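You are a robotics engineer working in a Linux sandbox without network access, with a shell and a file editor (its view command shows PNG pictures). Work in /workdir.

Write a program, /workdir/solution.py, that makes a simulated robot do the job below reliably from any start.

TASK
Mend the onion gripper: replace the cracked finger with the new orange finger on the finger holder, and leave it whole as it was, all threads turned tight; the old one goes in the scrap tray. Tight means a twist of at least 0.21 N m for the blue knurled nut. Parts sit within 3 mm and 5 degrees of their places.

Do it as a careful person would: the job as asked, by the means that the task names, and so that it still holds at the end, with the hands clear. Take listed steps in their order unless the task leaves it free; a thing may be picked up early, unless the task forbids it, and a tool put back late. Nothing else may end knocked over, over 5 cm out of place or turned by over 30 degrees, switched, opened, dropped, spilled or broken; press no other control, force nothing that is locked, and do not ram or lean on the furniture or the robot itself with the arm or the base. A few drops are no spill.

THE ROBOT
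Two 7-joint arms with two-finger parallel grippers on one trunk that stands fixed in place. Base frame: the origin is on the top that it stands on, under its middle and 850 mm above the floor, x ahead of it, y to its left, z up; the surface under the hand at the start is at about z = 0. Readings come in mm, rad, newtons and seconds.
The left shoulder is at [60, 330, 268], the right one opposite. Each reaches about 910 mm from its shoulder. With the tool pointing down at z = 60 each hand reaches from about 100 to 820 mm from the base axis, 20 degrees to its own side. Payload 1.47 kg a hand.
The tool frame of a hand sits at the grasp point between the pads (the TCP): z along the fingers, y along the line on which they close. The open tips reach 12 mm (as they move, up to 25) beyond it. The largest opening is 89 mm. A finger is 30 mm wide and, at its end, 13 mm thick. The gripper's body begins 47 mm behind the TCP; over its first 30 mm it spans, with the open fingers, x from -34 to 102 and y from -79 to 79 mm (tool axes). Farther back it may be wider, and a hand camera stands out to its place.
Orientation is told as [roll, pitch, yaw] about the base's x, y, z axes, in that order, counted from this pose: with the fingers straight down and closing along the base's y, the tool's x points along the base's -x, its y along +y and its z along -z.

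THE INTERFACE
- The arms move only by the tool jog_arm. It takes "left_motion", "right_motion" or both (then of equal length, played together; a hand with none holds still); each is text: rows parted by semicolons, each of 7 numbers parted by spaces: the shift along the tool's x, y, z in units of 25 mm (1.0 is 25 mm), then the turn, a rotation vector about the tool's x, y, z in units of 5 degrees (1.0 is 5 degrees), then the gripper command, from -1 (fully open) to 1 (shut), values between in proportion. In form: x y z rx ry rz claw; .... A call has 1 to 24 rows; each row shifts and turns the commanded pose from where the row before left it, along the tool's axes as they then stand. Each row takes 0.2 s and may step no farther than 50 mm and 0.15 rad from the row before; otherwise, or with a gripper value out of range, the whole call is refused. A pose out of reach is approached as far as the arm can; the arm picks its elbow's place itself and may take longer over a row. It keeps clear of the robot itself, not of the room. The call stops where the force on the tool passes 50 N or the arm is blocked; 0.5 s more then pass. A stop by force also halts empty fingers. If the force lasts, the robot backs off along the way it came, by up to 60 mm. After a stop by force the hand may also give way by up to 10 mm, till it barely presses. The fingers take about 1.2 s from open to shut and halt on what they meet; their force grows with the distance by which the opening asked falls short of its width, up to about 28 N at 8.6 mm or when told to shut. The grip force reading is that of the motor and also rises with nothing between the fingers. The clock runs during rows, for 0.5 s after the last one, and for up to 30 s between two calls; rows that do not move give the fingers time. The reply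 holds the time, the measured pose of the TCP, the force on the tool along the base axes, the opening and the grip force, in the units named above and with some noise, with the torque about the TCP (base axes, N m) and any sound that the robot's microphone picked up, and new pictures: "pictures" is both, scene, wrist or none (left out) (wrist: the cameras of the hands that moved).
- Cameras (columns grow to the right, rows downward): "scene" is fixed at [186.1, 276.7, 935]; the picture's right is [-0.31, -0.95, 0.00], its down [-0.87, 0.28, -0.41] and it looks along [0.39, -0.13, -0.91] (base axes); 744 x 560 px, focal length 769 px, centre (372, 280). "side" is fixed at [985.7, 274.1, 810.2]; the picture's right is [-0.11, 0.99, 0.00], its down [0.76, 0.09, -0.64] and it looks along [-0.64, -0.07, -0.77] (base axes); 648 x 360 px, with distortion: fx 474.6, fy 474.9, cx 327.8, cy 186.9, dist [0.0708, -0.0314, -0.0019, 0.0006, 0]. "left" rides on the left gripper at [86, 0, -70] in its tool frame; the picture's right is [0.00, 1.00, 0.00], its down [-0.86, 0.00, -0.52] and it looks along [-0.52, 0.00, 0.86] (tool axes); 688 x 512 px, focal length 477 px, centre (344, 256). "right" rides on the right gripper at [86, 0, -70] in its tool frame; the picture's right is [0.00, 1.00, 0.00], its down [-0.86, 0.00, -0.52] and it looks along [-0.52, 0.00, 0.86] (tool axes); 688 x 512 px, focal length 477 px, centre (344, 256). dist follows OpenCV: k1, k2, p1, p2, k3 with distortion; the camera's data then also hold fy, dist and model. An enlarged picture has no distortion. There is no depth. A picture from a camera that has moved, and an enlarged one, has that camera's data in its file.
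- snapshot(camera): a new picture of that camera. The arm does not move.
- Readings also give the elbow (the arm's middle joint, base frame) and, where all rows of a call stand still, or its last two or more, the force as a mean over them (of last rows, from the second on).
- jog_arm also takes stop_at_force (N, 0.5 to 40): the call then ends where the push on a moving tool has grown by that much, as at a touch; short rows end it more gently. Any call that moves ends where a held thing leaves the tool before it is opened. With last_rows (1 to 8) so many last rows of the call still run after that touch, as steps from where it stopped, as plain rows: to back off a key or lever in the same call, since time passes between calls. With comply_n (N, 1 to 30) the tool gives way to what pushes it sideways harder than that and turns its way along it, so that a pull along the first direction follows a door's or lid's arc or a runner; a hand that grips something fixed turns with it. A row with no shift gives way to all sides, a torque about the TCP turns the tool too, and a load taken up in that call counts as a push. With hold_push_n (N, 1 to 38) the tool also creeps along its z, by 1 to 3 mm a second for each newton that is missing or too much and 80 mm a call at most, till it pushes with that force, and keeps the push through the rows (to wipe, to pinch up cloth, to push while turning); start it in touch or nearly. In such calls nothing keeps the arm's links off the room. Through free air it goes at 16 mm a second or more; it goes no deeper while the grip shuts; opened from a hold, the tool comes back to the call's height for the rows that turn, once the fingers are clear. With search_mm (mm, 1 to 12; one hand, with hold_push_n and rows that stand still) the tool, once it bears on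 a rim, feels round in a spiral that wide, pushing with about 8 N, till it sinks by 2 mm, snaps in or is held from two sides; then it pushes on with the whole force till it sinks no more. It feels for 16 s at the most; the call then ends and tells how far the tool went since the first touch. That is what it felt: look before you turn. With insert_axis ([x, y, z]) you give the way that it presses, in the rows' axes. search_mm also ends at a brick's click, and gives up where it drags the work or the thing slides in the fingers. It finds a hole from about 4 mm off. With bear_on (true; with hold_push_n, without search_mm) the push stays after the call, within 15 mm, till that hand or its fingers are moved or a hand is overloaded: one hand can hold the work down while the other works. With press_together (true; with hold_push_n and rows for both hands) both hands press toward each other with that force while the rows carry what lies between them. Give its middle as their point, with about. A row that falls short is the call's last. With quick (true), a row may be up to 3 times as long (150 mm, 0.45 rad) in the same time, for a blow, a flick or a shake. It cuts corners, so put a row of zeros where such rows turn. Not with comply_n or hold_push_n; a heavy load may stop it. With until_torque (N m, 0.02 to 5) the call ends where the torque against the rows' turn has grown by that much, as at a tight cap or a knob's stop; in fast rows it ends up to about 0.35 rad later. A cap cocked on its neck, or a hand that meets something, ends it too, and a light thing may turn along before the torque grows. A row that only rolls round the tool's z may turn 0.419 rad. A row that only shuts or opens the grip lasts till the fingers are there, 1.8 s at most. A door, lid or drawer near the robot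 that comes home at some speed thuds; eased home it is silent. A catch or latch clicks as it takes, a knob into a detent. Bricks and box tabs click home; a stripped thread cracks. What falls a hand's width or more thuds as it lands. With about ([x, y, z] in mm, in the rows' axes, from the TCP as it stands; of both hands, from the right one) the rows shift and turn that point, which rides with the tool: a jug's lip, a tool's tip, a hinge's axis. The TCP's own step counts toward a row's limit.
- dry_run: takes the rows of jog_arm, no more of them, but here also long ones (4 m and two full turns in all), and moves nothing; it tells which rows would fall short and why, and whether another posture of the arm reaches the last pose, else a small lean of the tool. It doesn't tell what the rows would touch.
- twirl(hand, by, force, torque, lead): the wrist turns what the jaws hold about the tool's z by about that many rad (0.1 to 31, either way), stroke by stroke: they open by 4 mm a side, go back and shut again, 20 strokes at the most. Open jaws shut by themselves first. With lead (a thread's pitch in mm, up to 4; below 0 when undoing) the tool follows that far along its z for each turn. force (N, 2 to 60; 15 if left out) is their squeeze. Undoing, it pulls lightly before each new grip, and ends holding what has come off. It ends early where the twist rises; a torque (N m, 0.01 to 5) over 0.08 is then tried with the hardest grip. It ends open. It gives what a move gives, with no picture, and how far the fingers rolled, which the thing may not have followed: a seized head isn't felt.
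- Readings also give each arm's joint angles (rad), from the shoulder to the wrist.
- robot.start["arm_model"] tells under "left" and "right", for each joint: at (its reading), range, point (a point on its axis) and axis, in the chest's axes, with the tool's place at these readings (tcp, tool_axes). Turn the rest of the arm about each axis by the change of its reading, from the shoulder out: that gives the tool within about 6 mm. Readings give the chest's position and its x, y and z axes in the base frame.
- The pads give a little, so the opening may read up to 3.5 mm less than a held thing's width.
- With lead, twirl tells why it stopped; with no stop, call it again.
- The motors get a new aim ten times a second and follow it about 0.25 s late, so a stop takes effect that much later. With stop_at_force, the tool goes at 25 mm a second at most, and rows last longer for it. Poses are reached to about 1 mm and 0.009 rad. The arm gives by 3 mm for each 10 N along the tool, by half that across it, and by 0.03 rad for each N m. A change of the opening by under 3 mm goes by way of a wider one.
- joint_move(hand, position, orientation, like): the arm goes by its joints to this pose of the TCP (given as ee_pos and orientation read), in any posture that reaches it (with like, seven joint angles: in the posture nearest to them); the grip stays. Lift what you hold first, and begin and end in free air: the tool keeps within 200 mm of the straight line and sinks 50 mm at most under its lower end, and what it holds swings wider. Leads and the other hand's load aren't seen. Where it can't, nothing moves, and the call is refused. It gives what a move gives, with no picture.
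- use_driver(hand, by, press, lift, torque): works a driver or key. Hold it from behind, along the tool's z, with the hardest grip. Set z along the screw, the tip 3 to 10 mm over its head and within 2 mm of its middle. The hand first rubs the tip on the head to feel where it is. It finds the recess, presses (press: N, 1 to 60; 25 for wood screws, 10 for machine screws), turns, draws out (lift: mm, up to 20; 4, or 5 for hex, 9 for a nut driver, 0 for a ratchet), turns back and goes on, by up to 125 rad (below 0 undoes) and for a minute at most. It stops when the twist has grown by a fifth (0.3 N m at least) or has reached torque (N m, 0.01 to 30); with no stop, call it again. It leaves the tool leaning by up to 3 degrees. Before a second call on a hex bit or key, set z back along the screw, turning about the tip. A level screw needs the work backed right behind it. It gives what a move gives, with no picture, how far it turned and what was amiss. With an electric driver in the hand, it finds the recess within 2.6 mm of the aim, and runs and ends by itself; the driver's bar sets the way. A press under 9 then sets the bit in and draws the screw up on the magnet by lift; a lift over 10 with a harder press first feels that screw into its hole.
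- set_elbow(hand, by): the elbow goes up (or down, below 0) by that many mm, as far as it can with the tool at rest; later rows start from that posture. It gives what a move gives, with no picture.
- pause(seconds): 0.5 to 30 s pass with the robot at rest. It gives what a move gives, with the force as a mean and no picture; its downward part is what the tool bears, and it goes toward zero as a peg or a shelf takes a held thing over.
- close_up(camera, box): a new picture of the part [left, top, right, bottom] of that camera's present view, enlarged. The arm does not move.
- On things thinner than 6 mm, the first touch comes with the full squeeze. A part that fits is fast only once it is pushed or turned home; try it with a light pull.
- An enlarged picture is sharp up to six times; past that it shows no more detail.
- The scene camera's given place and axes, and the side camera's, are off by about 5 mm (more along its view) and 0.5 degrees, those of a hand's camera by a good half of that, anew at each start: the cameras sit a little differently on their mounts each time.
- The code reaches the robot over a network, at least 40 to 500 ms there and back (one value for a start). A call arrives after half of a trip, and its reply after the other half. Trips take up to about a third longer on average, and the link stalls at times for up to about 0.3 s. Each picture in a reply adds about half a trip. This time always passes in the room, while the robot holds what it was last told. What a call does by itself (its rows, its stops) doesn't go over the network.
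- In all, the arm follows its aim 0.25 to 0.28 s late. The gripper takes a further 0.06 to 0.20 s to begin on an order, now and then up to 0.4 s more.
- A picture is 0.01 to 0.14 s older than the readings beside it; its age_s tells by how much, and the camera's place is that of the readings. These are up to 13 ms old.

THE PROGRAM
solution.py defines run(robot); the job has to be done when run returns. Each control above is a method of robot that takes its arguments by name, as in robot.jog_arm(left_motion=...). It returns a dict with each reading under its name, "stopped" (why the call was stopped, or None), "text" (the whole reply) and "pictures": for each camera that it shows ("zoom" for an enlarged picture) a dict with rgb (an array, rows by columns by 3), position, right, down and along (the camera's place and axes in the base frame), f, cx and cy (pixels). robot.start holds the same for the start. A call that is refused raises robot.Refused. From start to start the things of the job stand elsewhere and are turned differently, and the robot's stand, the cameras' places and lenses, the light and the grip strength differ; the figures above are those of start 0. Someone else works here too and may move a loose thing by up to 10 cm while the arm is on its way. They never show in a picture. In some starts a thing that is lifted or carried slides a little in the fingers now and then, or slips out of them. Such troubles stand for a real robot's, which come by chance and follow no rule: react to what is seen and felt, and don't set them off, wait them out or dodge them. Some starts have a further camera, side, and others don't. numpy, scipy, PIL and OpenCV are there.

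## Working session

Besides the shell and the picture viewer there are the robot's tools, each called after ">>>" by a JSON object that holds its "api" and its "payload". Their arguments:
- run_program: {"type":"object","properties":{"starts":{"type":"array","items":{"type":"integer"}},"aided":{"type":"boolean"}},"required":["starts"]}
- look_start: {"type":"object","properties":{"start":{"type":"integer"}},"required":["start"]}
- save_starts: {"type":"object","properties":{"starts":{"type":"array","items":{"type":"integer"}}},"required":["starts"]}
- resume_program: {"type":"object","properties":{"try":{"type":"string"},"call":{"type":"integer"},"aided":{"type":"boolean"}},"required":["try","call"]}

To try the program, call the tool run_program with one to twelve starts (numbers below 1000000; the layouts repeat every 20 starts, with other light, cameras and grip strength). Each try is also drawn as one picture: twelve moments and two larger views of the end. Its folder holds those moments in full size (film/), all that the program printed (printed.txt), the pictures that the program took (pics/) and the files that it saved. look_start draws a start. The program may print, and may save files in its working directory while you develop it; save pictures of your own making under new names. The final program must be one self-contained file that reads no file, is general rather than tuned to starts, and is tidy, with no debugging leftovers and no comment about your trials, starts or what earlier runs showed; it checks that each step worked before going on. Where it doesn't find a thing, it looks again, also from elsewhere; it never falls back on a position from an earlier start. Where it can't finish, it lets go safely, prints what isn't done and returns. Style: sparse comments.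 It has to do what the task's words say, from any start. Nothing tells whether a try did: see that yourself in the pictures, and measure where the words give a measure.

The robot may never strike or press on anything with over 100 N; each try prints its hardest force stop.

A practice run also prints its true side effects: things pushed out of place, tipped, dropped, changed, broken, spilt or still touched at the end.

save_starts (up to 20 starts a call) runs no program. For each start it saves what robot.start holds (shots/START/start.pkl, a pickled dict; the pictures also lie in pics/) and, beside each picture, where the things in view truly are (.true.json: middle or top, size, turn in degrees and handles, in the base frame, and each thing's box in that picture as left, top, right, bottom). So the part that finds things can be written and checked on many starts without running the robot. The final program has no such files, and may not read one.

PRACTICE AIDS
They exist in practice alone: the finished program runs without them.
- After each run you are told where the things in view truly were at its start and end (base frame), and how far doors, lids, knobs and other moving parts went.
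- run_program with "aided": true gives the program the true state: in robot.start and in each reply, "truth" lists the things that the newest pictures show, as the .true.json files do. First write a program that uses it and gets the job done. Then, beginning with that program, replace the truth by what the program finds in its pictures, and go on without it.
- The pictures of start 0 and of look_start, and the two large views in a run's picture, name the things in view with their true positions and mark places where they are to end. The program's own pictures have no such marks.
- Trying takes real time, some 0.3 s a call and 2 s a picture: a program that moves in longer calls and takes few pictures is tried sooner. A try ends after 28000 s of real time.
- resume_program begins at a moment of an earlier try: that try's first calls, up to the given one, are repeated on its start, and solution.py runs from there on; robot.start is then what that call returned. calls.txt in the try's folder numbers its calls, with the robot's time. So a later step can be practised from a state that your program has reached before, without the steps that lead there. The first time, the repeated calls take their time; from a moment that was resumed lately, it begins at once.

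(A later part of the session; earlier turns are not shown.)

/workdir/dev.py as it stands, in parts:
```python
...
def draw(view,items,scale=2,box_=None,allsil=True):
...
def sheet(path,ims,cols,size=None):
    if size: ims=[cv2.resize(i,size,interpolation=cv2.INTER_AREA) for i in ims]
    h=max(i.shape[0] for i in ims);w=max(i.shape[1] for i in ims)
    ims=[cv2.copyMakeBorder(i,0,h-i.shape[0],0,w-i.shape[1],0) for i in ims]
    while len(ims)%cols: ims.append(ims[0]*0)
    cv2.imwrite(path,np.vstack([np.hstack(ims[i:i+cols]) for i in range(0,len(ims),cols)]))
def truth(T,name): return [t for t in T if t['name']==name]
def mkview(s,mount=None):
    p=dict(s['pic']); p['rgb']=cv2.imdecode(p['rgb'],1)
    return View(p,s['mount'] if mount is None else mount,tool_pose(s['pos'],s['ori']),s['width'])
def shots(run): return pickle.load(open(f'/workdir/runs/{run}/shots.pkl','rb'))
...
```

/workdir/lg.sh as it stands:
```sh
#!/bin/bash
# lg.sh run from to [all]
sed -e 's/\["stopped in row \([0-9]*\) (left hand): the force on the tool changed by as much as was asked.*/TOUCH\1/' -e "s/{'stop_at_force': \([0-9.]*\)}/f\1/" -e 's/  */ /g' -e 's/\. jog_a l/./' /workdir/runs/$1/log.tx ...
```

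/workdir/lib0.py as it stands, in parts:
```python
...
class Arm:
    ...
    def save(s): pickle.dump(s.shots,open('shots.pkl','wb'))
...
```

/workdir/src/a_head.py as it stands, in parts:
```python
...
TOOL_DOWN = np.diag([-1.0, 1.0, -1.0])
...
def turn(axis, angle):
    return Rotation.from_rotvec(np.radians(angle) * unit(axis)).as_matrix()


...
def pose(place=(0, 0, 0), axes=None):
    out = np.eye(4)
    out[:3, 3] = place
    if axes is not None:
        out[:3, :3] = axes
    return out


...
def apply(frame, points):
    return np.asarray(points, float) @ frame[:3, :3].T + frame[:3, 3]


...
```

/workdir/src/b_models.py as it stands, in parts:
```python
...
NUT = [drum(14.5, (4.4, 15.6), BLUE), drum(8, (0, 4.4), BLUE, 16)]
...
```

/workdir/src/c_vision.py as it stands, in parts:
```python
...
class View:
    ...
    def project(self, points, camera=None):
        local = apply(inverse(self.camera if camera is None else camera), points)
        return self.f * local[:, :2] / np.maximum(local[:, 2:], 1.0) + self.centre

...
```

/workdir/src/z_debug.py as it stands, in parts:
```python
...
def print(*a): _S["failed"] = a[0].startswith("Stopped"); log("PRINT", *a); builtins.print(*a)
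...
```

```bash
cd /workdir && ./lg.sh 015_start14 24 58 230; echo; ./lg.sh 015_start14 118 140 260; ls runs/015_start14/pics | tail -22
```

```text
 56.2 #24 refit share 0.86 True onion gripper [224.7 525.5 0.0 y106 l0.0] err [ 0.5 -0.4 -0.5] true yaw -164.0 tilt 0
 58.1 #25 . f4.0 [224.5, 526.2, 184.6] [ 0.1 0.1 74.9] F [0.4, 0.2, 0.7] Tz -0.01 w 41.7 j7 -2.079 el 443 
 59.3 #26 . f4.0 [224.9, 525.8, 173.1] [ 0.1 0.1 74.9] F [-0.5, -0.8, -0.6] Tz -0.05 w 41.7 j7 -2.075 el 443 
 60.3 #27 . [224.5, 525.9, 172.5] [-0.1 0. 38.5] F [-0.3, -0.2, 0.6] Tz 0.01 w 41.7 j7 -2.623 el 415 
 60.3 #28 refit share 0.77 True onion gripper [224.7 525.4 0.0 y106 l0.0] err [ 0.6 -0.4 -0.5] true yaw -164.0 tilt 0
 66.2 #29 . f4.0 [224.9, 525.7, 172.6] [ 0.2 0.1 74.5] F [0.5, -0.4, 1.0] Tz -0.01 w 41.7 j7 -2.091 el 450 
 71.6 #30 . f4.0 [224.9, 525.8, 173.4] [ 0.2 0.1 110.5] F [-0.1, 0.1, -0.4] Tz -0.01 w 41.7 j7 -1.557 el 471 
 77.0 #31 . f4.0 [224.8, 525.3, 172.7] [ 0.3 0. 146. ] F [-0.1, -0.5, 0.5] Tz 0.0 w 41.7 j7 -1.038 el 492 
 82.4 #32 . f4.0 [224.8, 525.0, 173.0] [ 0.2 -0.1 -178.3] F [0.6, -0.1, 0.1] Tz 0.0 w 41.7 j7 -0.515 el 504 
 87.8 #33 . f4.0 [225.0, 525.3, 172.8] [ -0.2 -0.1 -142.5] F [1.0, 0.4, -0.2] Tz 0.0 w 41.7 j7 0.017 el 514 
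 93.1 #34 . f4.0 [225.1, 525.2, 173.1] [ 0. 0.2 -107. ] F [0.0, -0.2, -0.6] Tz 0.01 w 41.7 j7 0.545 el 518 
 98.5 #35 . f4.0 [224.3, 525.9, 172.7] [ 0.1 -0.1 -70.7] F [-0.2, -0.2, -0.6] Tz 0.04 w 41.7 j7 1.079 el 520 
 103.9 #36 . f4.0 [224.6, 524.7, 173.4] [ 0.2 -0.1 -35.4] F [0.1, -0.6, 0.3] Tz -0.02 w 41.7 j7 1.611 el 518 
 109.3 #37 . f4.0 [224.7, 525.1, 173.8] [ 0.2 -0.1 0.4] F [0.2, 0.0, 0.2] Tz 0.03 w 41.7 j7 2.147 el 521 
 114.7 #38 . f4.0 [224.4, 525.3, 173.0] [ 0.2 0. 36.2] F [-0.4, -0.2, 0.3] Tz 0.02 w 41.7 j7 2.681 el 510 
 115.4 #39 . f4.0 [224.5, 525.2, 172.9] [ 0.1 0. 38. ] F [-0.2, 0.3, 0.6] Tz -0.01 w 41.7 j7 2.709 el 511 
 116.2 #40 . f4.0 [225.7, 525.2, 170.6] [ 0.1 0. 37.9] F [-0.4, 0.4, 0.0] Tz -0.01 w 41.7 j7 2.71 el 515 
 117.4 #41 . [224.9, 525.8, 170.7] [ 0.2 0. 37.9] F [-1.2, 1.9, 0.3] Tz -0.04 w 29.4 j7 2.707 el 515 
 118.8 #42 . [224.9, 525.7, 170.8] [ 0.2 -0.2 49.8] F [-0.7, 2.9, 0.2] Tz -0.07 w 29.4 j7 2.885 el 509 
 119.6 #43 . [224.0, 525.3, 170.7] [ 0. 0.1 39.6] F [-2.7, 2.9, 0.7] Tz 0.05 w 29.2 j7 2.731 el 513 
 120.8 #44 . f4 [224.0, 525.3, 170.7] [ 0. 0.1 39.5] F [0.0, 0.5, -0.4] Tz -0.01 w 29.2 j7 2.73 el 513 TOUCH3
 121.6 #45 . [224.1, 525.3, 170.7] [ 0. 0.2 39.5] F [-7.3, -3.3, 9.7] Tz -0.01 w 29.2 j7 2.73 el 512 
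 123.2 #46 . [224.0, 525.3, 170.6] [ 0. 0.2 39.5] F [-0.6, 0.1, 0.0] Tz 0.04 w 41.4 j7 2.73 el 513 
 126.5 #47 . [224.5, 526.0, 166.3] [-0.2 0.2 88.2] F [0.4, -1.3, -0.5] Tz 0.0 w 41.4 j7 -1.908 el 464 
 126.5 #48 refit share 0.75 True onion gripper [224.8 525.9 0.0 y106 l0.0] err [ 0.7 0.1 -0.5] true yaw -164.0 tilt 0
 127.8 #49 . f4.0 [224.7, 525.8, 168.5] [-0.2 0.1 88.2] F [0.1, 0.0, 1.0] Tz -0.02 w 41.4 j7 -1.908 el 463 
 128.5 #50 . f4.0 [224.7, 525.9, 168.5] [-0.1 0.1 88.2] F [-0.6, -0.7, 0.1] Tz -0.01 w 41.4 j7 -1.908 el 462 
 129.9 #51 . [224.6, 525.9, 168.5] [-0.1 0.1 88.3] F [-0.5, -0.5, 0.3] Tz -0.01 w 29.6 j7 -1.908 el 462 
 132.9 #52 . [224.7, 525.8, 169.2] [ 0.2 0.1 -7.2] F [1.6, 1.0, -0.3] Tz -0.01 w 29.6 j7 2.021 el 518 
 134.1 #53 . f4 [224.7, 525.8, 169.2] [ 0.1 0.2 -7.3] F [-1.3, -0.8, 0.4] Tz 0.04 w 29.6 j7 2.019 el 521 TOUCH3
 134.8 #54 . [224.7, 525.8, 169.2] [ 0.1 0.2 -7.3] F [-0.1, -0.2, -0.3] Tz 0.04 w 29.6 j7 2.019 el 518 
 136.0 #55 . [224.7, 525.8, 169.3] [ 0.1 0.2 -7.3] F [-0.5, 0.2, 0.3] Tz 0.03 w 41.7 j7 2.019 el 518 
 139.0 #56 . [225.4, 525.9, 169.4] [-0.1 0. 81.4] F [0.1, -0.5, -0.1] Tz 0.03 w 41.7 j7 -2.023 el 463 
 139.0 #57 refit share 0.81 True onion gripper [224.4 525.6 0.0 y106 l0.0] err [ 0.3 -0.2 -0.5] true yaw -164.0 tilt 0
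 140.2 #58 . f4.0 [225.1, 525.7, 168.8] [ 0.1 0. 81.7] F [0.2, 0.6, 1.1] Tz 0.01 w 41.7 j7 -2.016 el 464 

 224.0 #118 . [222.6, 526.2, 176.0] [ 0.2 0.2 -6.2] F [0.6, 1.2, 0.7] Tz 0.01 w 41.5 j7 1.998 el 514 
 227.0 #119 . [223.7, 524.5, 175.4] [-0.2 -0.2 83.6] F [0.9, 0.2, -0.5] Tz 0.01 w 41.5 j7 -2.005 el 463 
 227.0 #120 refit share 0.80 True onion gripper [224.0 525.8 0.0 y107 l0.0] err [-0. 0.1 -0.5] true yaw -163.0 tilt 0
 228.2 #121 . f4.0 [223.8, 525.4, 175.5] [-0.1 -0.2 83.9] F [-0.4, -0.6, 0.1] Tz 0.0 w 41.5 j7 -2.002 el 463 
 228.9 #122 . f4.0 [224.5, 525.5, 176.4] [-0.1 -0.2 83.9] F [-0.2, -0.8, -0.6] Tz 0.02 w 41.5 j7 -2.0 el 470 
 230.3 #123 . [223.9, 525.7, 176.3] [ 0.1 -0.2 83.9] F [-2.6, 0.7, 0.4] Tz -0.01 w 29.3 j7 -2.0 el 470 
 233.4 #124 . [223.9, 526.0, 177.5] [-0.1 0.2 -6.1] F [-1.4, -0.4, 0.6] Tz -0.05 w 29.3 j7 2.004 el 514 
 235.2 #125 . f4 [224.1, 525.7, 185.7] [ 0. 0.2 -6.2] F [0.6, -0.5, -0.1] Tz 0.0 w 29.3 j7 2.002 el 515 
 235.2 #125 > set_aside
 235.2 #126 check_hold share 0.86 held [3.0 -0.5 -29.6 y113 l0.2] nut [226.9 524.9 156.1 y106 l0.4] err [ 2.9 -1.1 -1.9] true yaw 100.0 tilt 0
 238.5 #128 . [359.6, 525.8, 205.0] [ -0.1 -0.1 -83.3] F [0.2, 0.5, 0.0] Tz 0.02 w 0.2 j7 1.049 el 562 ['heard: thud', 'stopped in row 12 (left hand): the held thing left the tool; cp is now the measured one']
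 238.5 #128 PRINT Looking again: the nut slipped out of the jaws.
 240.1 #129 . [359.6, 526.0, 204.9] [ -0.1 -0.1 -83.2] F [-0.6, 0.4, -0.4] Tz -0.02 w 59.8 j7 1.049 el 562 
 240.1 #129 > find nut
 241.1 #130 . [359.8, 522.7, 200.4] [ -0.1 -0.1 -83.8] F [0.9, 0.0, -0.7] Tz 0.02 w 59.8 j7 1.047 el 562 
 245.2 #132 . [359.4, 523.6, 200.6] [ 0.1 -0.2 156.4] F [0.4, -0.1, -0.3] Tz -0.02 w 59.8 j7 -0.935 el 561 
 245.2 #133 measure share 0.00 False nut [359.4 522.7 0.0 y29 l0.0] err [ 85.4 29.7 -14. ] true yaw -160.0 tilt 180
 245.2 #133 > search nut
 250.2 #134 . [318.2, 602.2, 350.1] [ -0.2 0. -48.2] F [0.3, 0.0, -0.8] Tz 0.02 w 59.8 j7 1.457 el 562 
 257.0 #136 . [282.4, 488.1, 201.6] [ 0. 0. -59.2] F [0.5, -1.2, 0.3] Tz 0.0 w 59.8 j7 1.375 el 526 
 261.2 #138 . [281.7, 488.0, 200.7] [ -0.1 -0.2 -179.4] F [0.3, -0.1, 0.2] Tz 0.0 w 59.8 j7 -0.438 el 524 
 261.2 #139 measure share 0.72 True nut [281.6 492.9 20.1 y-88 l99.8] err [-0.3 -0.4 -3.3] true yaw -160.0 tilt 180
 261.2 #139 spot share 0.72 True nut [281.6 492.9 20.1 y-88 l99.8] err [-0.3 -0.4 -3.3] true yaw -160.0 tilt 180
 261.2 #139 > pick nut
 261.2 #139 PRINT Stopped: there is no room to take the nut. Not done: take the nut off, take the cover off, find the cracked finger, scrap the cracked finger, fit the new finger, put the cover back, screw the nut on, tighten the nut.
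 261.2 #139 > give_up
 262.6 #140 . [281.6, 488.0, 200.5] [ -0.1 -0.2 -179.3] F [-0.5, 0.4, -0.2] Tz -0.01 w 73.5 j7 -0.436 el 524 
138_left.json
138_left.png
148_left.json
148_left.png
154_left.json
154_left.png
160_left.json
160_left.png
162_left.json
162_left.png
164_left.json
164_left.png
167_left.json
167_left.png
169_left.json
169_left.png
174_left.json
174_left.png
178_left.json
178_left.png
179_scene.json
179_scene.png
```

```bash
cd /workdir && python3 -c "
from PIL import Image
ims=[Image.open(f'runs/015_start14/pics/{n}_left.png') for n in (164,167,169,174)]
W,H=ims[0].size
s=Image.new('RGB',(2*W,2*H))
for i,m in enumerate(ims): s.paste(m,((i%2)*W,(i//2)*H))
s.save('tmp/m.png')"
```

```text
(no output)
```

View /workdir/tmp/m.png

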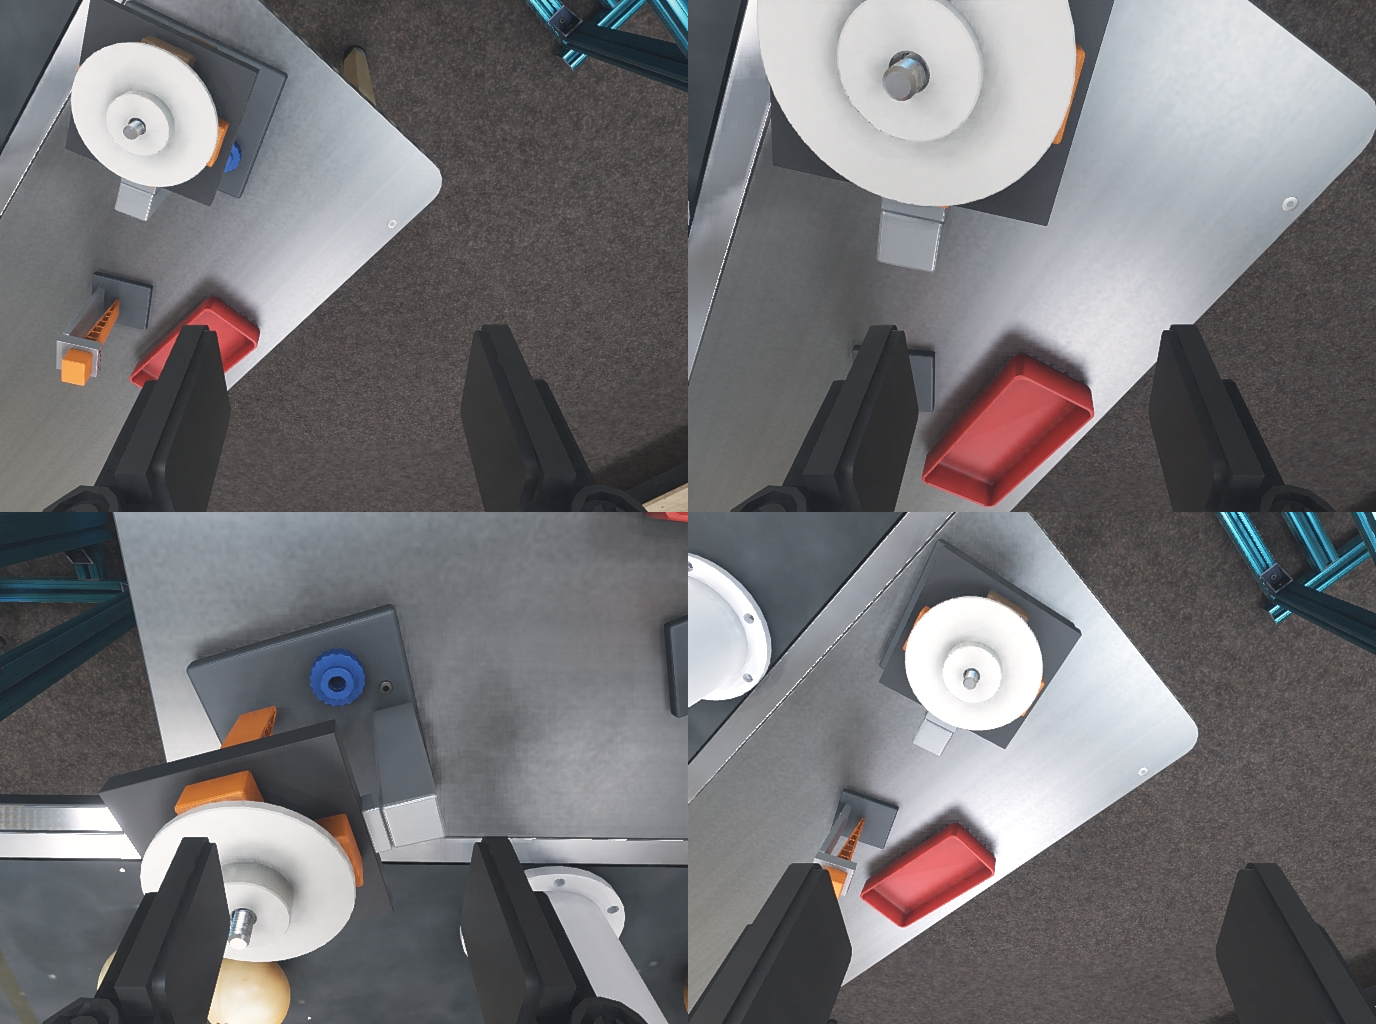

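```bash
cd /workdir && grep -h "check_hold.*nut" runs/013_start*/log.txt | cut -c1-170 | head -16; echo; grep -h "check_hold.*nut\|measure" runs/015_start18/log.txt runs/015_start19/log.txt | cut -c1-170; grep -h "leant\|set_e" runs/015_start*/log.txt | cut -c1-250; cat dev.py
```

```text
 216.4 #113   check_hold share 0.82 held [0.9 -0.6 -28.3 y110.4 l0.5] nut [567.4 374.9 175.9 y88.9 l0.7] err [ 0.3 -1.1 -1.1] true yaw 91.0 tilt 0
 224.5 #117   check_hold share 0.69 held [1.7 0.2 -28.5 y110.5 l1.8] nut [610.4 219.4 175.4 y-137.8 l1.3] err [-0.6  1.2 -0.6] true yaw -135.0 tilt 1
 414.4 #241   check_hold share 0.72 held [1.3 -0.2 -29.7 y-14.1 l0.7] nut [607.2 216.0 14.0 y-139.8 l0.8] err [-1.7 -1.9 -1. ] true yaw -136.0 tilt 0
 420.4 #244   check_hold share 0.64 held [0.2 0.1 -29.3 y-14.1 l1.6] nut [567.4 376.8 269.1 y89.2 l1.6] err [-0.6  0.5 -0.9] true yaw 93.0 tilt 0
 423.7 #247   check_hold share 0.72 held [-0.1 0.3 -28.7 y-14.2 l0.0] nut [567.5 375.1 170.6 y89.1 l1.9] err [-0.5  0.4 -0.4] true yaw 93.0 tilt 2
 169.9 #94   check_hold share 0.82 held [2.2 -0.7 -28.7 y114.3 l0.2] nut [558.5 364.3 174.7 y91.7 l0.3] err [ 0.6 -0.7 -1.3] true yaw 121.0 tilt 1
 179.1 #98   check_hold share 0.78 held [1.3 0.2 -29.0 y114.3 l0.6] nut [611.8 212.4 175.4 y-133.7 l0.6] err [-0.2  0.3 -0.6] true yaw -105.0 tilt 0
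 410.9 #231   check_hold share 0.85 held [0.3 0.7 -28.5 y13.1 l0.3] nut [528.8 213.6 14.5 y-156.8 l0.2] err [-1.2 -0.4 -0.5] true yaw -105.0 tilt 0
 416.5 #234   check_hold share 0.65 held [0.3 -0.2 -28.5 y13.2 l1.8] nut [557.3 367.7 269.8 y92.6 l1.7] err [ 0.3  0.4 -1.2] true yaw 144.0 tilt 0
 420.2 #237   check_hold share 0.67 held [1.2 -0.4 -28.7 y13.2 l2.2] nut [559.1 367.7 169.0 y92.0 l0.5] err [ 0.1  1.6 -2. ] true yaw 143.0 tilt 2
 233.8 #112   check_hold share 0.75 held [1.6 -0.1 -29.6 y151.9 l1.0] nut [497.9 357.9 174.5 y90.0 l1.1] err [ 0.8 -2.  -1.5] true yaw -11.0 tilt 0
 237.0 #115   check_hold share 0.74 held [2.1 -0.1 -29.7 y152.0 l0.9] nut [635.7 349.3 175.2 y55.2 l0.2] err [-0.2 -1.6 -1.8] true yaw -46.0 tilt 1
 444.3 #236   check_hold share 0.73 held [-1.5 0.2 -27.7 y146.0 l1.4] nut [636.6 352.5 14.9 y55.3 l1.2] err [ 0.6 -0.6 -0.1] true yaw -46.0 tilt 1
 448.8 #239   check_hold share 0.84 held [-0.3 0.5 -27.8 y146.0 l0.6] nut [496.8 360.1 270.7 y89.4 l0.4] err [ 0.8 -1.  -1.3] true yaw -12.0 tilt 1
 452.2 #242   check_hold share 0.87 held [0.5 0.1 -28.8 y145.9 l0.3] nut [497.3 358.6 168.7 y89.9 l0.5] err [ 1.2 -1.3 -1.3] true yaw -11.0 tilt 0
 175.9 #96   check_hold share 0.86 held [1.5 -0.4 -29.0 y117.2 l0.1] nut [586.0 315.3 175.7 y86.5 l0.3] err [ 1.  -0.7 -1.3] true yaw 92.0 tilt 0

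 260.3 #116    check_hold share 0.76 held [2.4 0.1 -27.9 y167 l0.2] nut [445.8 361.0 155.9 y97 l0.4] err [ 0.8 -2.1 -1.1] true yaw -122.0 tilt 0
 263.8 #119    check_hold share 0.81 held [3.6 0.2 -28.2 y166 l0.5] nut [580.5 370.4 175.3 y65 l0.6] err [-0.5 -2.5 -1.7] true yaw -154.0 tilt 0
 285.9 #128    measure share 0.93 True nut [581.9 371.2 0.0 y66 l0.0] err [-0.1 -0.8  0. ] true yaw -154.0 tilt 0
 332.5 #154    measure share 0.97 True cover [419.4 188.8 0.0 y25 l0.0] err [ 0.4 -0.2 -0.5] true yaw 115.0 tilt 0
 398.9 #188    measure share 0.79 True cracked finger [576.1 145.4 14.2 y176 l84.7] err [-0.5 -0.4  0.3] true yaw -5.0 tilt 84
 452.6 #221    measure share 0.99 True new finger [441.8 397.8 107.7 y-172 l0.1] err [-0.2 -1.2 -0.3] true yaw -173.0 tilt 0
 506.1 #254    measure share 0.94 True cover [445.4 363.3 124.2 y98 l0.3] err [ 0.3 -0.7 -0.3] true yaw -175.0 tilt 0
 538.8 #271     measure share 0.50 False nut [550.6 305.6 8.6 y-35 l90.0] err [ 0.1 -2.   0.6] true yaw -154.0 tilt 0
 545.5 #275     measure share 0.55 False nut [539.6 289.9 9.6 y145 l90.0] err [-1.9 -4.6  1.6] true yaw -154.0 tilt 0
 562.7 #281      measure share 0.27 False nut [565.5 97.3 13.2 y65 l90.0] err [  26.7 -207.1    5.2] true yaw -154.0 tilt 0
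 570.5 #285      measure share 0.54 False nut [544.5 289.6 13.1 y166 l90.0] err [ 0.5 -3.6  5.1] true yaw -154.0 tilt 0
 577.2 #289      measure share 0.54 False nut [548.0 289.5 13.3 y-175 l90.0] err [ 1.4 -3.5  5.3] true yaw -154.0 tilt 0
 584.9 #293      measure share 0.23 False nut [582.1 90.1 14.0 y-113 l90.0] err [  28.7 -207.8    6. ] true yaw -154.0 tilt 0
 603.8 #299      measure share 0.88 True nut [545.5 300.7 0.0 y66 l0.0] err [-0.5 -0.3  0. ] true yaw -154.0 tilt 0
 629.3 #314    check_hold share 0.38 held [-6.8 -1.1 -32.1 y-90 l34.8] nut [545.1 302.6 21.1 y66 l0.1] err [0.1 1.6 0.1] true yaw -154.0 tilt 0
 634.8 #318    check_hold share 0.60 held [-6.7 -0.5 -33.7 y-90 l32.7] nut [579.0 366.4 176.7 y72 l2.1] err [-0.7  0.4 -0.3] true yaw -148.0 tilt 0
 658.2 #327    measure share 0.79 True nut [580.2 365.5 0.0 y72 l0.0] err [ 0.2 -1.5  0. ] true yaw -149.0 tilt 0
 680.8 #342      check_hold share 0.85 held [9.8 0.1 -35.7 y-180 l14.9] nut [577.3 355.2 11.5 y72 l15.1] err [ -4.4 -12.8  -8.7] true yaw -149.0 tilt 1
 689.7 #349     check_hold share 0.88 held [1.2 -0.1 -29.3 y-180 l0.4] nut [440.9 369.9 172.3 y97 l14.2] err [ 0.6 -3.2 -1.9] true yaw -124.0 tilt 15
 702.4 #354       . jog_a l {'hold_push_n': 5, 'search_mm': 3} [445.9, 363.1, 175.5] [  0.2  -0.5 -83.4] F [-0.3, 0.7, 0.8] Tz -0.01 w 29.1 j7 1.595 el 564 ['the left too
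 820.3 #419      . jog_a l {'until_torque': 0.16} [446.1, 363.7, 168.3] [  0.1   0.  -40.5] F [0.6, 0.5, 0.2] Tz -0.09 w 29.6 j7 2.314 el 564 ['stopped in row 3 (left han
 830.1 #425    measure share 0.98 True nut [445.9 363.5 141.1 y98 l0.9] err [-0.  -0.3  0.1] true yaw -147.0 tilt 0
 872.3 #445   measure share 0.95 True nut [446.1 363.5 140.6 y98 l0.4] err [ 0.  -0.6 -0.4] true yaw -167.0 tilt 0
 187.7 #98    check_hold share 0.90 held [1.2 -0.6 -29.8 y114 l1.0] nut [418.0 374.5 155.0 y101 l0.9] err [ 1.1 -0.6 -2. ] true yaw -33.0 tilt 0
 191.1 #101    check_hold share 0.87 held [1.9 -0.5 -30.0 y114 l1.1] nut [555.7 373.6 177.1 y53 l0.4] err [ 0.7 -1.5 -1.9] true yaw -81.0 tilt 1
 213.1 #110    measure share 0.74 True nut [554.1 377.0 0.0 y53 l0.0] err [-0.9  0.   0. ] true yaw -81.0 tilt 0
 259.1 #136    measure share 1.00 True cover [566.1 225.9 0.0 y73 l0.0] err [-0.9 -0.1 -0.5] true yaw 164.0 tilt 0
 324.3 #170    measure share 0.76 True cracked finger [538.7 34.8 14.1 y-151 l84.7] err [-0.9 -0.1  0.2] true yaw 29.0 tilt 84
 387.0 #209    measure share 0.98 True new finger [410.8 408.3 107.9 y-169 l0.1] err [-0.2 -0.6 -0.1] true yaw -169.0 tilt 0
 444.4 #238      . jog_a l {'hold_push_n': 5, 'search_mm': 3} [418.5, 374.6, 154.2] [  0.1   0.1 -79.4] F [-1.1, -1.2, 1.2] Tz 0.01 w 35.7 j7 1.346 el 552 ['the left tool
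 453.9 #244    measure share 0.93 True cover [417.7 374.7 124.3 y101 l0.1] err [-0.3 -0.3 -0.2] true yaw -168.0 tilt 0
 478.3 #259      check_hold share 0.94 held [2.1 -0.1 -29.3 y-180 l0.9] nut [553.8 375.6 19.8 y53 l0.9] err [-1.3 -1.5 -2.2] true yaw -81.0 tilt 0
 486.7 #266     check_hold share 0.87 held [2.7 -0.5 -29.3 y-180 l0.1] nut [417.4 373.9 169.5 y101 l0.8] err [ 0.4 -3.  -2.5] true yaw -33.0 tilt 1
 502.4 #271       . jog_a l {'hold_push_n': 5, 'search_mm': 3} [417.8, 375.0, 175.3] [ -0.1   0.  -78.6] F [1.0, -0.2, 1.0] Tz 0.01 w 29.1 j7 1.468 el 558 ['the left tool
 618.0 #336      . jog_a l {'until_torque': 0.16} [417.2, 375.0, 167.8] [  0.1   0.3 -42.6] F [1.0, 0.1, -1.0] Tz -0.16 w 29.3 j7 2.14 el 563 ['stopped in row 3 (left han
 627.7 #342    measure share 0.97 True nut [417.1 374.3 141.0 y101 l1.1] err [-0.9 -0.6 -0. ] true yaw -59.0 tilt 0
 667.2 #362   measure share 0.96 True nut [417.0 374.1 140.8 y101 l1.8] err [-0.9 -0.7 -0.2] true yaw -72.0 tilt 0
 342.5 #186      . set_e l {'hand': 'left', 'by': 300} [600.8, 92.5, 283.9] [-0.2 40.2 68.5] F [0.0, 0.0, -0.7] Tz 0.01 w 28.2 j7 -1.812 el 501 ['left hand out of reach, approached as far as the arm can: row 1']
 373.8 #177      . set_e l {'hand': 'left', 'by': 300} [573.4, 129.4, 282.5] [-0.2 40.1 84.7] F [0.5, 0.6, -0.9] Tz -0.01 w 28.1 j7 -1.906 el 539 ['left hand out of reach, approached as far as the arm can: row 1']
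 613.5 #305      . set_e l {'hand': 'left', 'by': 300} [555.8, 290.6, 203.9] [ -0.1 -34.8 155.6] F [0.2, -0.7, 0.5] Tz 0.0 w 43.0 j7 -0.089 el 460 ['left hand out of reach, approached as far as the arm can: row 1']
 634.8 #317      . set_e l {'hand': 'left', 'by': 300} [591.8, 361.5, 208.2] [ -0.1 -34.7 161.5] F [0.1, -0.6, -1.2] Tz -0.01 w 29.5 j7 -0.293 el 425 ['left hand out of reach, approached as far as the arm can: row 1']
 299.4 #159      . set_e l {'hand': 'left', 'by': 300} [546.4, 22.2, 285.5] [ -0.1  40.  119. ] F [0.6, 0.3, -0.4] Tz -0.01 w 28.1 j7 -1.107 el 562 ['left hand out of reach, approached as far as the arm can: row 1']
import glob,pickle,json,sys
src=''.join(open(f).read() for f in sorted(glob.glob('/workdir/src/[a-y]_*.py')))
exec(compile(src,'solution','exec'))
np.set_printoptions(precision=2,suppress=True,linewidth=170)
def tool_pose(p,o): return pose(p,Rotation.from_euler('xyz',o).as_matrix()@TOOL_DOWN)
def draw(view,items,scale=2,box_=None,allsil=True):
    im=cv2.resize(np.clip(view.rgb,0,255).astype(np.uint8)[...,::-1],None,fx=scale,fy=scale,interpolation=cv2.INTER_CUBIC).copy()
    for solids,frame in items:
        for s in solids:
            px=(view.project(apply(frame,s.points))+.5)*scale-.5
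            h=cv2.convexHull(px.astype(np.float32))
            cv2.polylines(im,[np.round(h*16).astype(np.int32)],True,(0,255,0) if s.tint else (255,0,255),1,cv2.LINE_AA,4)
    if box_: im=im[box_[1]*scale:box_[3]*scale,box_[0]*scale:box_[2]*scale]
    return im
def sheet(path,ims,cols,size=None):
    if size: ims=[cv2.resize(i,size,interpolation=cv2.INTER_AREA) for i in ims]
    h=max(i.shape[0] for i in ims);w=max(i.shape[1] for i in ims)
    ims=[cv2.copyMakeBorder(i,0,h-i.shape[0],0,w-i.shape[1],0) for i in ims]
    while len(ims)%cols: ims.append(ims[0]*0)
    cv2.imwrite(path,np.vstack([np.hstack(ims[i:i+cols]) for i in range(0,len(ims),cols)]))
def truth(T,name): return [t for t in T if t['name']==name]
def mkview(s,mount=None):
    p=dict(s['pic']); p['rgb']=cv2.imdecode(p['rgb'],1)
    return View(p,s['mount'] if mount is None else mount,tool_pose(s['pos'],s['ori']),s['width'])
def shots(run): return pickle.load(open(f'/workdir/runs/{run}/shots.pkl','rb'))
class R: start=pickle.load(open('/workdir/shots/0/start.pkl','rb'))
```

```bash
cd /workdir && ./lg.sh 015_start18 326 356 200; cat t5.py | head -40
```

```text
 658.2 #326 . [576.4, 362.5, 199.8] [ 0.3 0.1 -77.9] F [0.7, -0.6, 0.0] Tz 0.01 w 43.7 j7 1.716 el 548 
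 658.2 #327 measure share 0.79 True nut [580.2 365.5 0.0 y72 l0.0] err [ 0.2 -1.5 0. ] true yaw -149.0 tilt 0
 658.2 #327 > pick nut
 658.2 #328 > locate nut
 661.2 #329 . [576.7, 360.8, 199.4] [ 0.2 0.2 -108.6] F [-0.3, 0.7, 0.3] Tz -0.02 w 43.7 j7 1.187 el 546 
 661.2 #330 refit share 0.77 True nut [580.4 365.7 0.0 y72 l0.0] err [ 0.4 -1.3 0. ] true yaw -149.0 tilt 0
 663.2 #332 . [576.7, 360.7, 199.4] [ 0.2 0.2 -108.4] F [-0.9, 0.6, -0.2] Tz -0.01 w 43.7 j7 1.19 el 546 
 664.4 #333 . [576.7, 360.7, 199.4] [ 0.2 0.2 -108.4] F [-0.7, -0.2, -0.4] Tz 0.02 w 43.7 j7 1.19 el 546 
 670.1 #334 . f4.0 [577.8, 360.9, 83.1] [ 0.2 0.2 -108.4] F [-0.5, -1.0, 0.3] Tz -0.01 w 43.7 j7 1.187 el 524 
 671.5 #335 . f4.0 [578.7, 361.1, 72.4] [ 0.2 0.2 -108.4] F [0.0, -0.2, 0.9] Tz 0.0 w 43.7 j7 1.187 el 522 
 671.5 #336 refit share 1.00 True nut [580.0 366.1 0.0 y72 l0.0] err [ 0. -0.9 0. ] true yaw -149.0 tilt 0
 674.3 #337 . f4.0 [577.4, 361.4, 47.4] [ 0.2 0.2 -108.4] F [0.2, 0.5, -0.4] Tz -0.02 w 43.7 j7 1.183 el 515 
 676.0 #338 . f4.0 [579.0, 365.1, 31.2] [ 0.2 0.2 -108.4] F [-1.0, 0.4, -0.6] Tz 0.04 w 43.7 j7 1.175 el 506 
 677.2 #339 . f4.0 [579.6, 365.1, 27.1] [ 0.2 0.2 -108.4] F [0.6, -1.0, -0.3] Tz -0.01 w 43.7 j7 1.175 el 504 
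 678.9 #340 . [579.6, 365.1, 27.2] [ 0.2 0.2 -108.4] F [1.0, 0.8, 0.7] Tz 0.04 w 29.1 j7 1.175 el 503 
 680.8 #341 . f12.0 [580.2, 364.4, 47.3] [ 0.2 0.2 -108.4] F [-1.6, 0.6, -0.6] Tz -0.01 w 29.1 j7 1.176 el 514 
 680.8 #341 > screw_on
 680.8 #341 > fit_in
 680.8 #341 > line_up
 680.8 #342 check_hold share 0.85 held [9.8 0.1 -35.7 y-180 l14.9] nut [577.3 355.2 11.5 y72 l15.1] err [ -4.4 -12.8 -8.7] true yaw -149.0 tilt 1
 680.8 #343 > locate onion gripper
 685.7 #344 . [441.2, 358.0, 297.1] [ 0.1 0. -85.4] F [-0.7, 1.2, -1.2] Tz 0.0 w 29.1 j7 1.583 el 561 
 685.7 #345 refit share 0.98 True onion gripper [445.7 363.6 0.0 y98 l0.0] err [ 0. -0.8 -0.5] true yaw -173.0 tilt 0
 688.3 #346 . [439.1, 377.2, 213.4] [ 0.2 -14.7 -82.7] F [1.1, 0.3, -0.5] Tz 0.0 w 29.1 j7 1.337 el 561 
 689.7 #347 . f4.0 [439.9, 378.4, 200.4] [ 0.1 -14.6 -82.8] F [0.4, 0.0, -1.2] Tz -0.02 w 29.1 j7 1.323 el 566 
 689.7 #348 refit share 0.79 True onion gripper [445.4 363.7 0.0 y97 l0.0] err [-0.5 -0.7 -0.5] true yaw -173.0 tilt 0
 689.7 #349 check_hold share 0.88 held [1.2 -0.1 -29.3 y-180 l0.4] nut [440.9 369.9 172.3 y97 l14.2] err [ 0.6 -3.2 -1.9] true yaw -124.0 tilt 15
 689.7 #349 refit share 0.83 True onion gripper [445.4 363.7 0.0 y97 l0.0] err [-0.4 -0.7 -0.5] true yaw -173.0 tilt 0
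 694.0 #350 . f4.0 [444.0, 360.2, 191.9] [ 0.2 -0.5 -83.4] F [0.0, 0.0, -0.5] Tz -0.03 w 29.1 j7 1.604 el 565 
 695.3 #351 . f4.0 [444.3, 365.2, 189.1] [ 0.2 -0.5 -83.4] F [-0.3, 0.4, 0.2] Tz -0.02 w 29.1 j7 1.592 el 563 
 696.4 #352 . f4.0 [444.5, 365.2, 185.2] [ 0.2 -0.5 -83.4] F [0.6, -0.5, -0.1] Tz 0.03 w 29.1 j7 1.592 el 567 
 698.4 #353 . f3 [445.0, 364.8, 180.5] [ 0.2 -0.5 -83.4] F [-0.3, 0.4, 0.7] Tz 0.0 w 29.1 j7 1.592 el 568 TOUCH6
 702.4 #354 . {'hold_push_n': 5, 'search_mm': 3} [445.9, 363.1, 175.5] [ 0.2 -0.5 -83.4] F [-0.3, 0.7, 0.8] Tz -0.01 w 29.1 j7 1.595 el 564 ['the left tool went since the first touch: [0.5, -1.8, -5.0
 703.9 #355 . [445.9, 363.1, 175.5] [ 0.2 -0.5 -83.4] F [-0.6, -0.7, 0.4] Tz 0.03 w 43.3 j7 1.595 el 564 
 705.9 #356 . f12.0 [445.7, 362.0, 201.6] [ 0.3 -0.5 -83.4] F [0.0, 0.1, -1.0] Tz 0.0 w 43.3 j7 1.597 el 563 
exec(open('dev.py').read())
NAMES = {"nut": "blue knurled nut", "cover": "round cover", "cracked finger": "cracked finger", "new finger": "orange finger"}
import os
for d in sorted(glob.glob('runs/01[123]_start*')):
    S=pickle.load(open(d+'/shots.pkl','rb')); out=[];last=None
    for s in S:
        if not s['held']: continue
        name=s['held'][0][0]; T=tool_pose(s['pos'],s['ori'])
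        c=[t for t in s['truth'] if t['name']==NAMES[name] and 'centre' in t]
        if not c: continue
        t=min(c,key=lambda t:np.linalg.norm(np.array(t['centre'])-T[:3,3]))
        p=apply(inverse(T),t['centre']); 
        if lean(T)<170: continue
        if name!=last: out.append('|'+name[:3])
        last=name
        out.append('%.0f,%.0f/%d'%(p[0],p[2],t.get('tilt',0)))
    print(d[5:].replace('start',''),' '.join(out))
```

```bash
cd /workdir && cat > t10.py <<'E'
exec(open('dev.py').read())
ims=[]
def crop(v,frame,solids,half=75,scale=3):
    c=v.project(apply(frame,[[0,0,8]]))[0].astype(int)
    c=np.clip(c,half,v.size-half)
    return cv2.resize(draw(v,[(solids,frame)],scale,(c[0]-half,c[1]-half,c[0]+half,c[1]+half)),(450,450),interpolation=cv2.INTER_CUBIC)
for run,n,half in (('015_start18',342,95),('015_start18',349,95),('015_start18',336,70),('015_start18',314,95),('015_start14',139,40),('015_start0',110,40)):
    s=[s for s in shots(run) if s['n']==n][0]; v=mkview(s); t=truth(s['truth'],'blue knurled nut')[0]; print(t)
    ax=np.eye(3)
    if s['held'] and t['tilt']>5: ax=v.tool[:3,:3]@TOOL_DOWN
    if t['tilt']>170: ax=turn((1,0,0),180)
    f=pose(t['centre'],ax)@pose((0,0,-8))
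    ims.append(crop(v,f,NUT,half))
sheet('tmp/m.png',ims,3)
E
python3 t10.py; python3 t5.py | cut -c1-220 | head -30
```

```text
{'name': 'blue knurled nut', 'centre': [581.0, 366.0, 28.0], 'size': [30.0, 30.0, 16.0], 'yaw': -149.0, 'tilt': 1, 'foot_top_z': [20.0, 36.0]}
{'name': 'blue knurled nut', 'centre': [440.0, 375.0, 182.0], 'size': [30.0, 30.0, 16.0], 'yaw': -124.0, 'tilt': 15, 'foot_top_z': [169.0, 195.0]}
{'name': 'blue knurled nut', 'centre': [580.0, 367.0, 8.0], 'size': [30.0, 30.0, 16.0], 'yaw': -149.0, 'tilt': 0, 'foot_top_z': [0.0, 16.0]}
{'name': 'blue knurled nut', 'centre': [545.0, 301.0, 29.0], 'size': [30.0, 30.0, 16.0], 'yaw': -154.0, 'tilt': 0, 'foot_top_z': [21.0, 37.0]}
{'name': 'blue knurled nut', 'centre': [274.0, 493.0, 22.0], 'size': [30.0, 30.0, 16.0], 'yaw': -160.0, 'tilt': 180, 'foot_top_z': [14.0, 30.0]}
{'name': 'blue knurled nut', 'centre': [634.0, 237.0, 8.0], 'size': [30.0, 30.0, 16.0], 'yaw': 20.0, 'tilt': 0, 'foot_top_z': [0.0, 16.0]}
011_0 
011_1 
012_10 |nut 1,19/0 1,19/1 |cov 1,21/0 0,22/0 |cra -2,60/0 |new 0,60/0 -1,60/0 -1,60/2 |cov 1,21/0 1,21/0 0,22/0 |nut 1,20/0 0,20/0 -0,20/0
012_11 |nut 1,19/0 0,18/1 |cov -1,22/0 -1,22/0 |cra -0,60/0 |new 0,60/0 -1,60/0 1,60/1 |cov -0,22/0 0,21/0 -0,22/0 |nut -0,21/0 0,21/0 0,20/1
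012_13 |nut -0,19/0 0,19/0 |cov -1,22/0 -0,23/0 |cra -0,59/0 |new 0,59/0 0,59/0 -0,59/2 0,59/1 |cov 0,23/0 0,23/0 1,22/0 |nut 1,20/0 0,20/0 -0,20/0
012_14 |nut 0,20/0 0,16/0 |cov 1,22/0 1,22/0 |cra -0,58/1 |new -0,59/0 1,59/0 0,59/0 1,59/0 |cov -0,22/0 0,21/0 0,22/0 |nut 0,19/0 0,20/0 0,20/0
012_2 |nut 1,20/0 1,21/1 |cov 0,23/0 0,21/0 |cra -0,58/0 |new -1,59/0 -0,59/0 -1,59/1 |cov -0,22/0 -1,21/0 -1,22/0 |nut -1,19/0 -0,20/0 -0,20/1
012_3 
012_4 |nut -1,19/0 -0,18/0 |cov -1,22/0 -1,22/1 |cra 0,60/0 |new -0,59/0 -1,59/0 -1,58/5 |cov 2,22/0 2,22/0 2,22/0 |nut 1,20/0 0,20/1 0,20/1
012_5 |nut -2,20/0 -1,19/0 |cov -1,21/0 -1,22/1 |cra -1,61/0 |new -1,59/0 -0,59/1 -1,59/0 -1,59/1 |cov 0,21/0 1,21/0 0,22/1 |nut -1,20/0 -0,20/0 -1,20/0
012_6 |nut 1,19/1 0,20/0 |cov -0,22/0 -1,21/0 |cra -1,59/0 |new 0,59/0 0,59/0 0,60/1 0,59/0 |cov 0,23/0 1,22/0 -0,23/0 |nut 0,19/0 0,20/1 0,19/0
012_7 |nut -1,20/0 -0,20/0 |cov 1,22/0 1,22/0 |cra -1,59/0 |new 0,59/0 -0,59/0 -0,59/0 -0,59/0 0,59/0 |cov 0,23/0 1,22/0 1,22/0 |nut 1,20/0 1,19/1 1,20/0
012_8 |nut 1,20/0 1,20/0 |cov 0,21/0 1,22/0 |cra -1,59/0 |new 1,58/0 -0,58/0 0,59/1 |cov 0,22/0 1,22/0 1,22/0 |nut 1,20/0 -0,20/0 1,20/0
012_9 
013_12 |nut -0,19/0 -0,20/1 |cov 0,22/0 -0,22/0 |cra -0,59/0 |new 0,58/0 1,58/0 0,59/1 |cov 2,23/0 1,22/0 2,22/0 |nut 1,21/0 1,20/0 1,20/2
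013_15 |nut -1,19/1 -1,20/0 |cov 0,21/0 1,22/0 |cra 1,59/0 |new -1,59/0 -1,59/0 -0,59/1 |cov -1,23/0 -0,23/0 -1,22/0 |nut 1,20/0 0,19/0 1,19/2
013_16 |nut 1,20/0 -0,20/1 |cov -0,21/0 -1,21/0 |cra -1,60/0 |new -0,63/0 1,63/0 0,63/1 |cov 2,22/0 2,22/0 1,23/0 |nut 2,20/1 1,18/1 1,19/0
013_17 |nut -0,20/0 -1,20/0 |cov -0,22/0 -1,21/0 |cra -1,59/0 |new 0,59/0 0,59/0 -0,59/3 |cov 2,22/0 1,22/0 1,22/0 |nut 1,20/0 1,19/0 1,20/1
013_18 |nut -0,19/0 -1,19/1 |cov 2,22/0 1,21/1 |cra -1,59/0 0,59/0 0,59/0 0,59/0
013_19 |nut -0,19/0 -1,19/0 |cov -0,22/0 -1,22/0 |cra 0,59/0 |new 1,59/0 2,60/0 2,60/1 1,60/0 2,59/0 2,60/0 2,60/0 1,60/1 2,59/1 2,59/1 |cov 1,22/0 1,22/0 1,22/0 |nut 0,19/0 -0,19/1 0,20/0
013_23 |nut -1,19/0 -1,20/0 |cov 0,21/0 -1,22/0 |cra -1,58/0 |new -1,58/0 -1,59/0 -1,58/1 |cov 1,22/0 -1,22/0 0,23/0 |nut 0,19/0 -0,20/0 -0,19/1
013_29 |nut 1,19/0 0,19/1 |cov -0,22/0 0,22/0 |cra -0,60/0 |new -0,59/0 -0,59/0 -1,60/1 |cov 0,21/0 1,21/0 0,21/0 |nut -0,20/1 0,20/0 -1,20/1
013_3 |nut 1,18/0 1,18/0 |cov 1,22/0 1,21/0 |cra 1,60/0 |new 1,58/0 1,58/0 1,58/2 |cov 1,21/0 0,21/0 1,22/0 |nut 0,21/0 1,21/0 1,20/0
013_43 |nut 0,19/0 0,15/0 |cov -0,22/0 0,22/1 |cra 0,58/0 |new 1,59/0 -0,59/0 0,59/2 |cov 1,21/0 1,22/0 1,21/0 |nut 1,20/0 1,20/1 0,19/0
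013_63 |nut -1,19/0 -1,19/0 |cov 0,23/0 -1,22/0 |cra -1,59/0 |new 1,58/0 1,58/0 1,58/4 |cov 1,22/0 1,22/0 1,21/0 |nut 1,20/0 1,20/0 0,20/1
013_9 |nut 0,20/0 0,21/0 |cov -0,22/0 -0,22/0 |cra -0,58/0 |new 1,57/0 1,59/0 1,60/2 1,58/0 |cov 2,21/0 2,21/0 1,21/0 |nut 1,19/0 1,20/0 1,20/1
```

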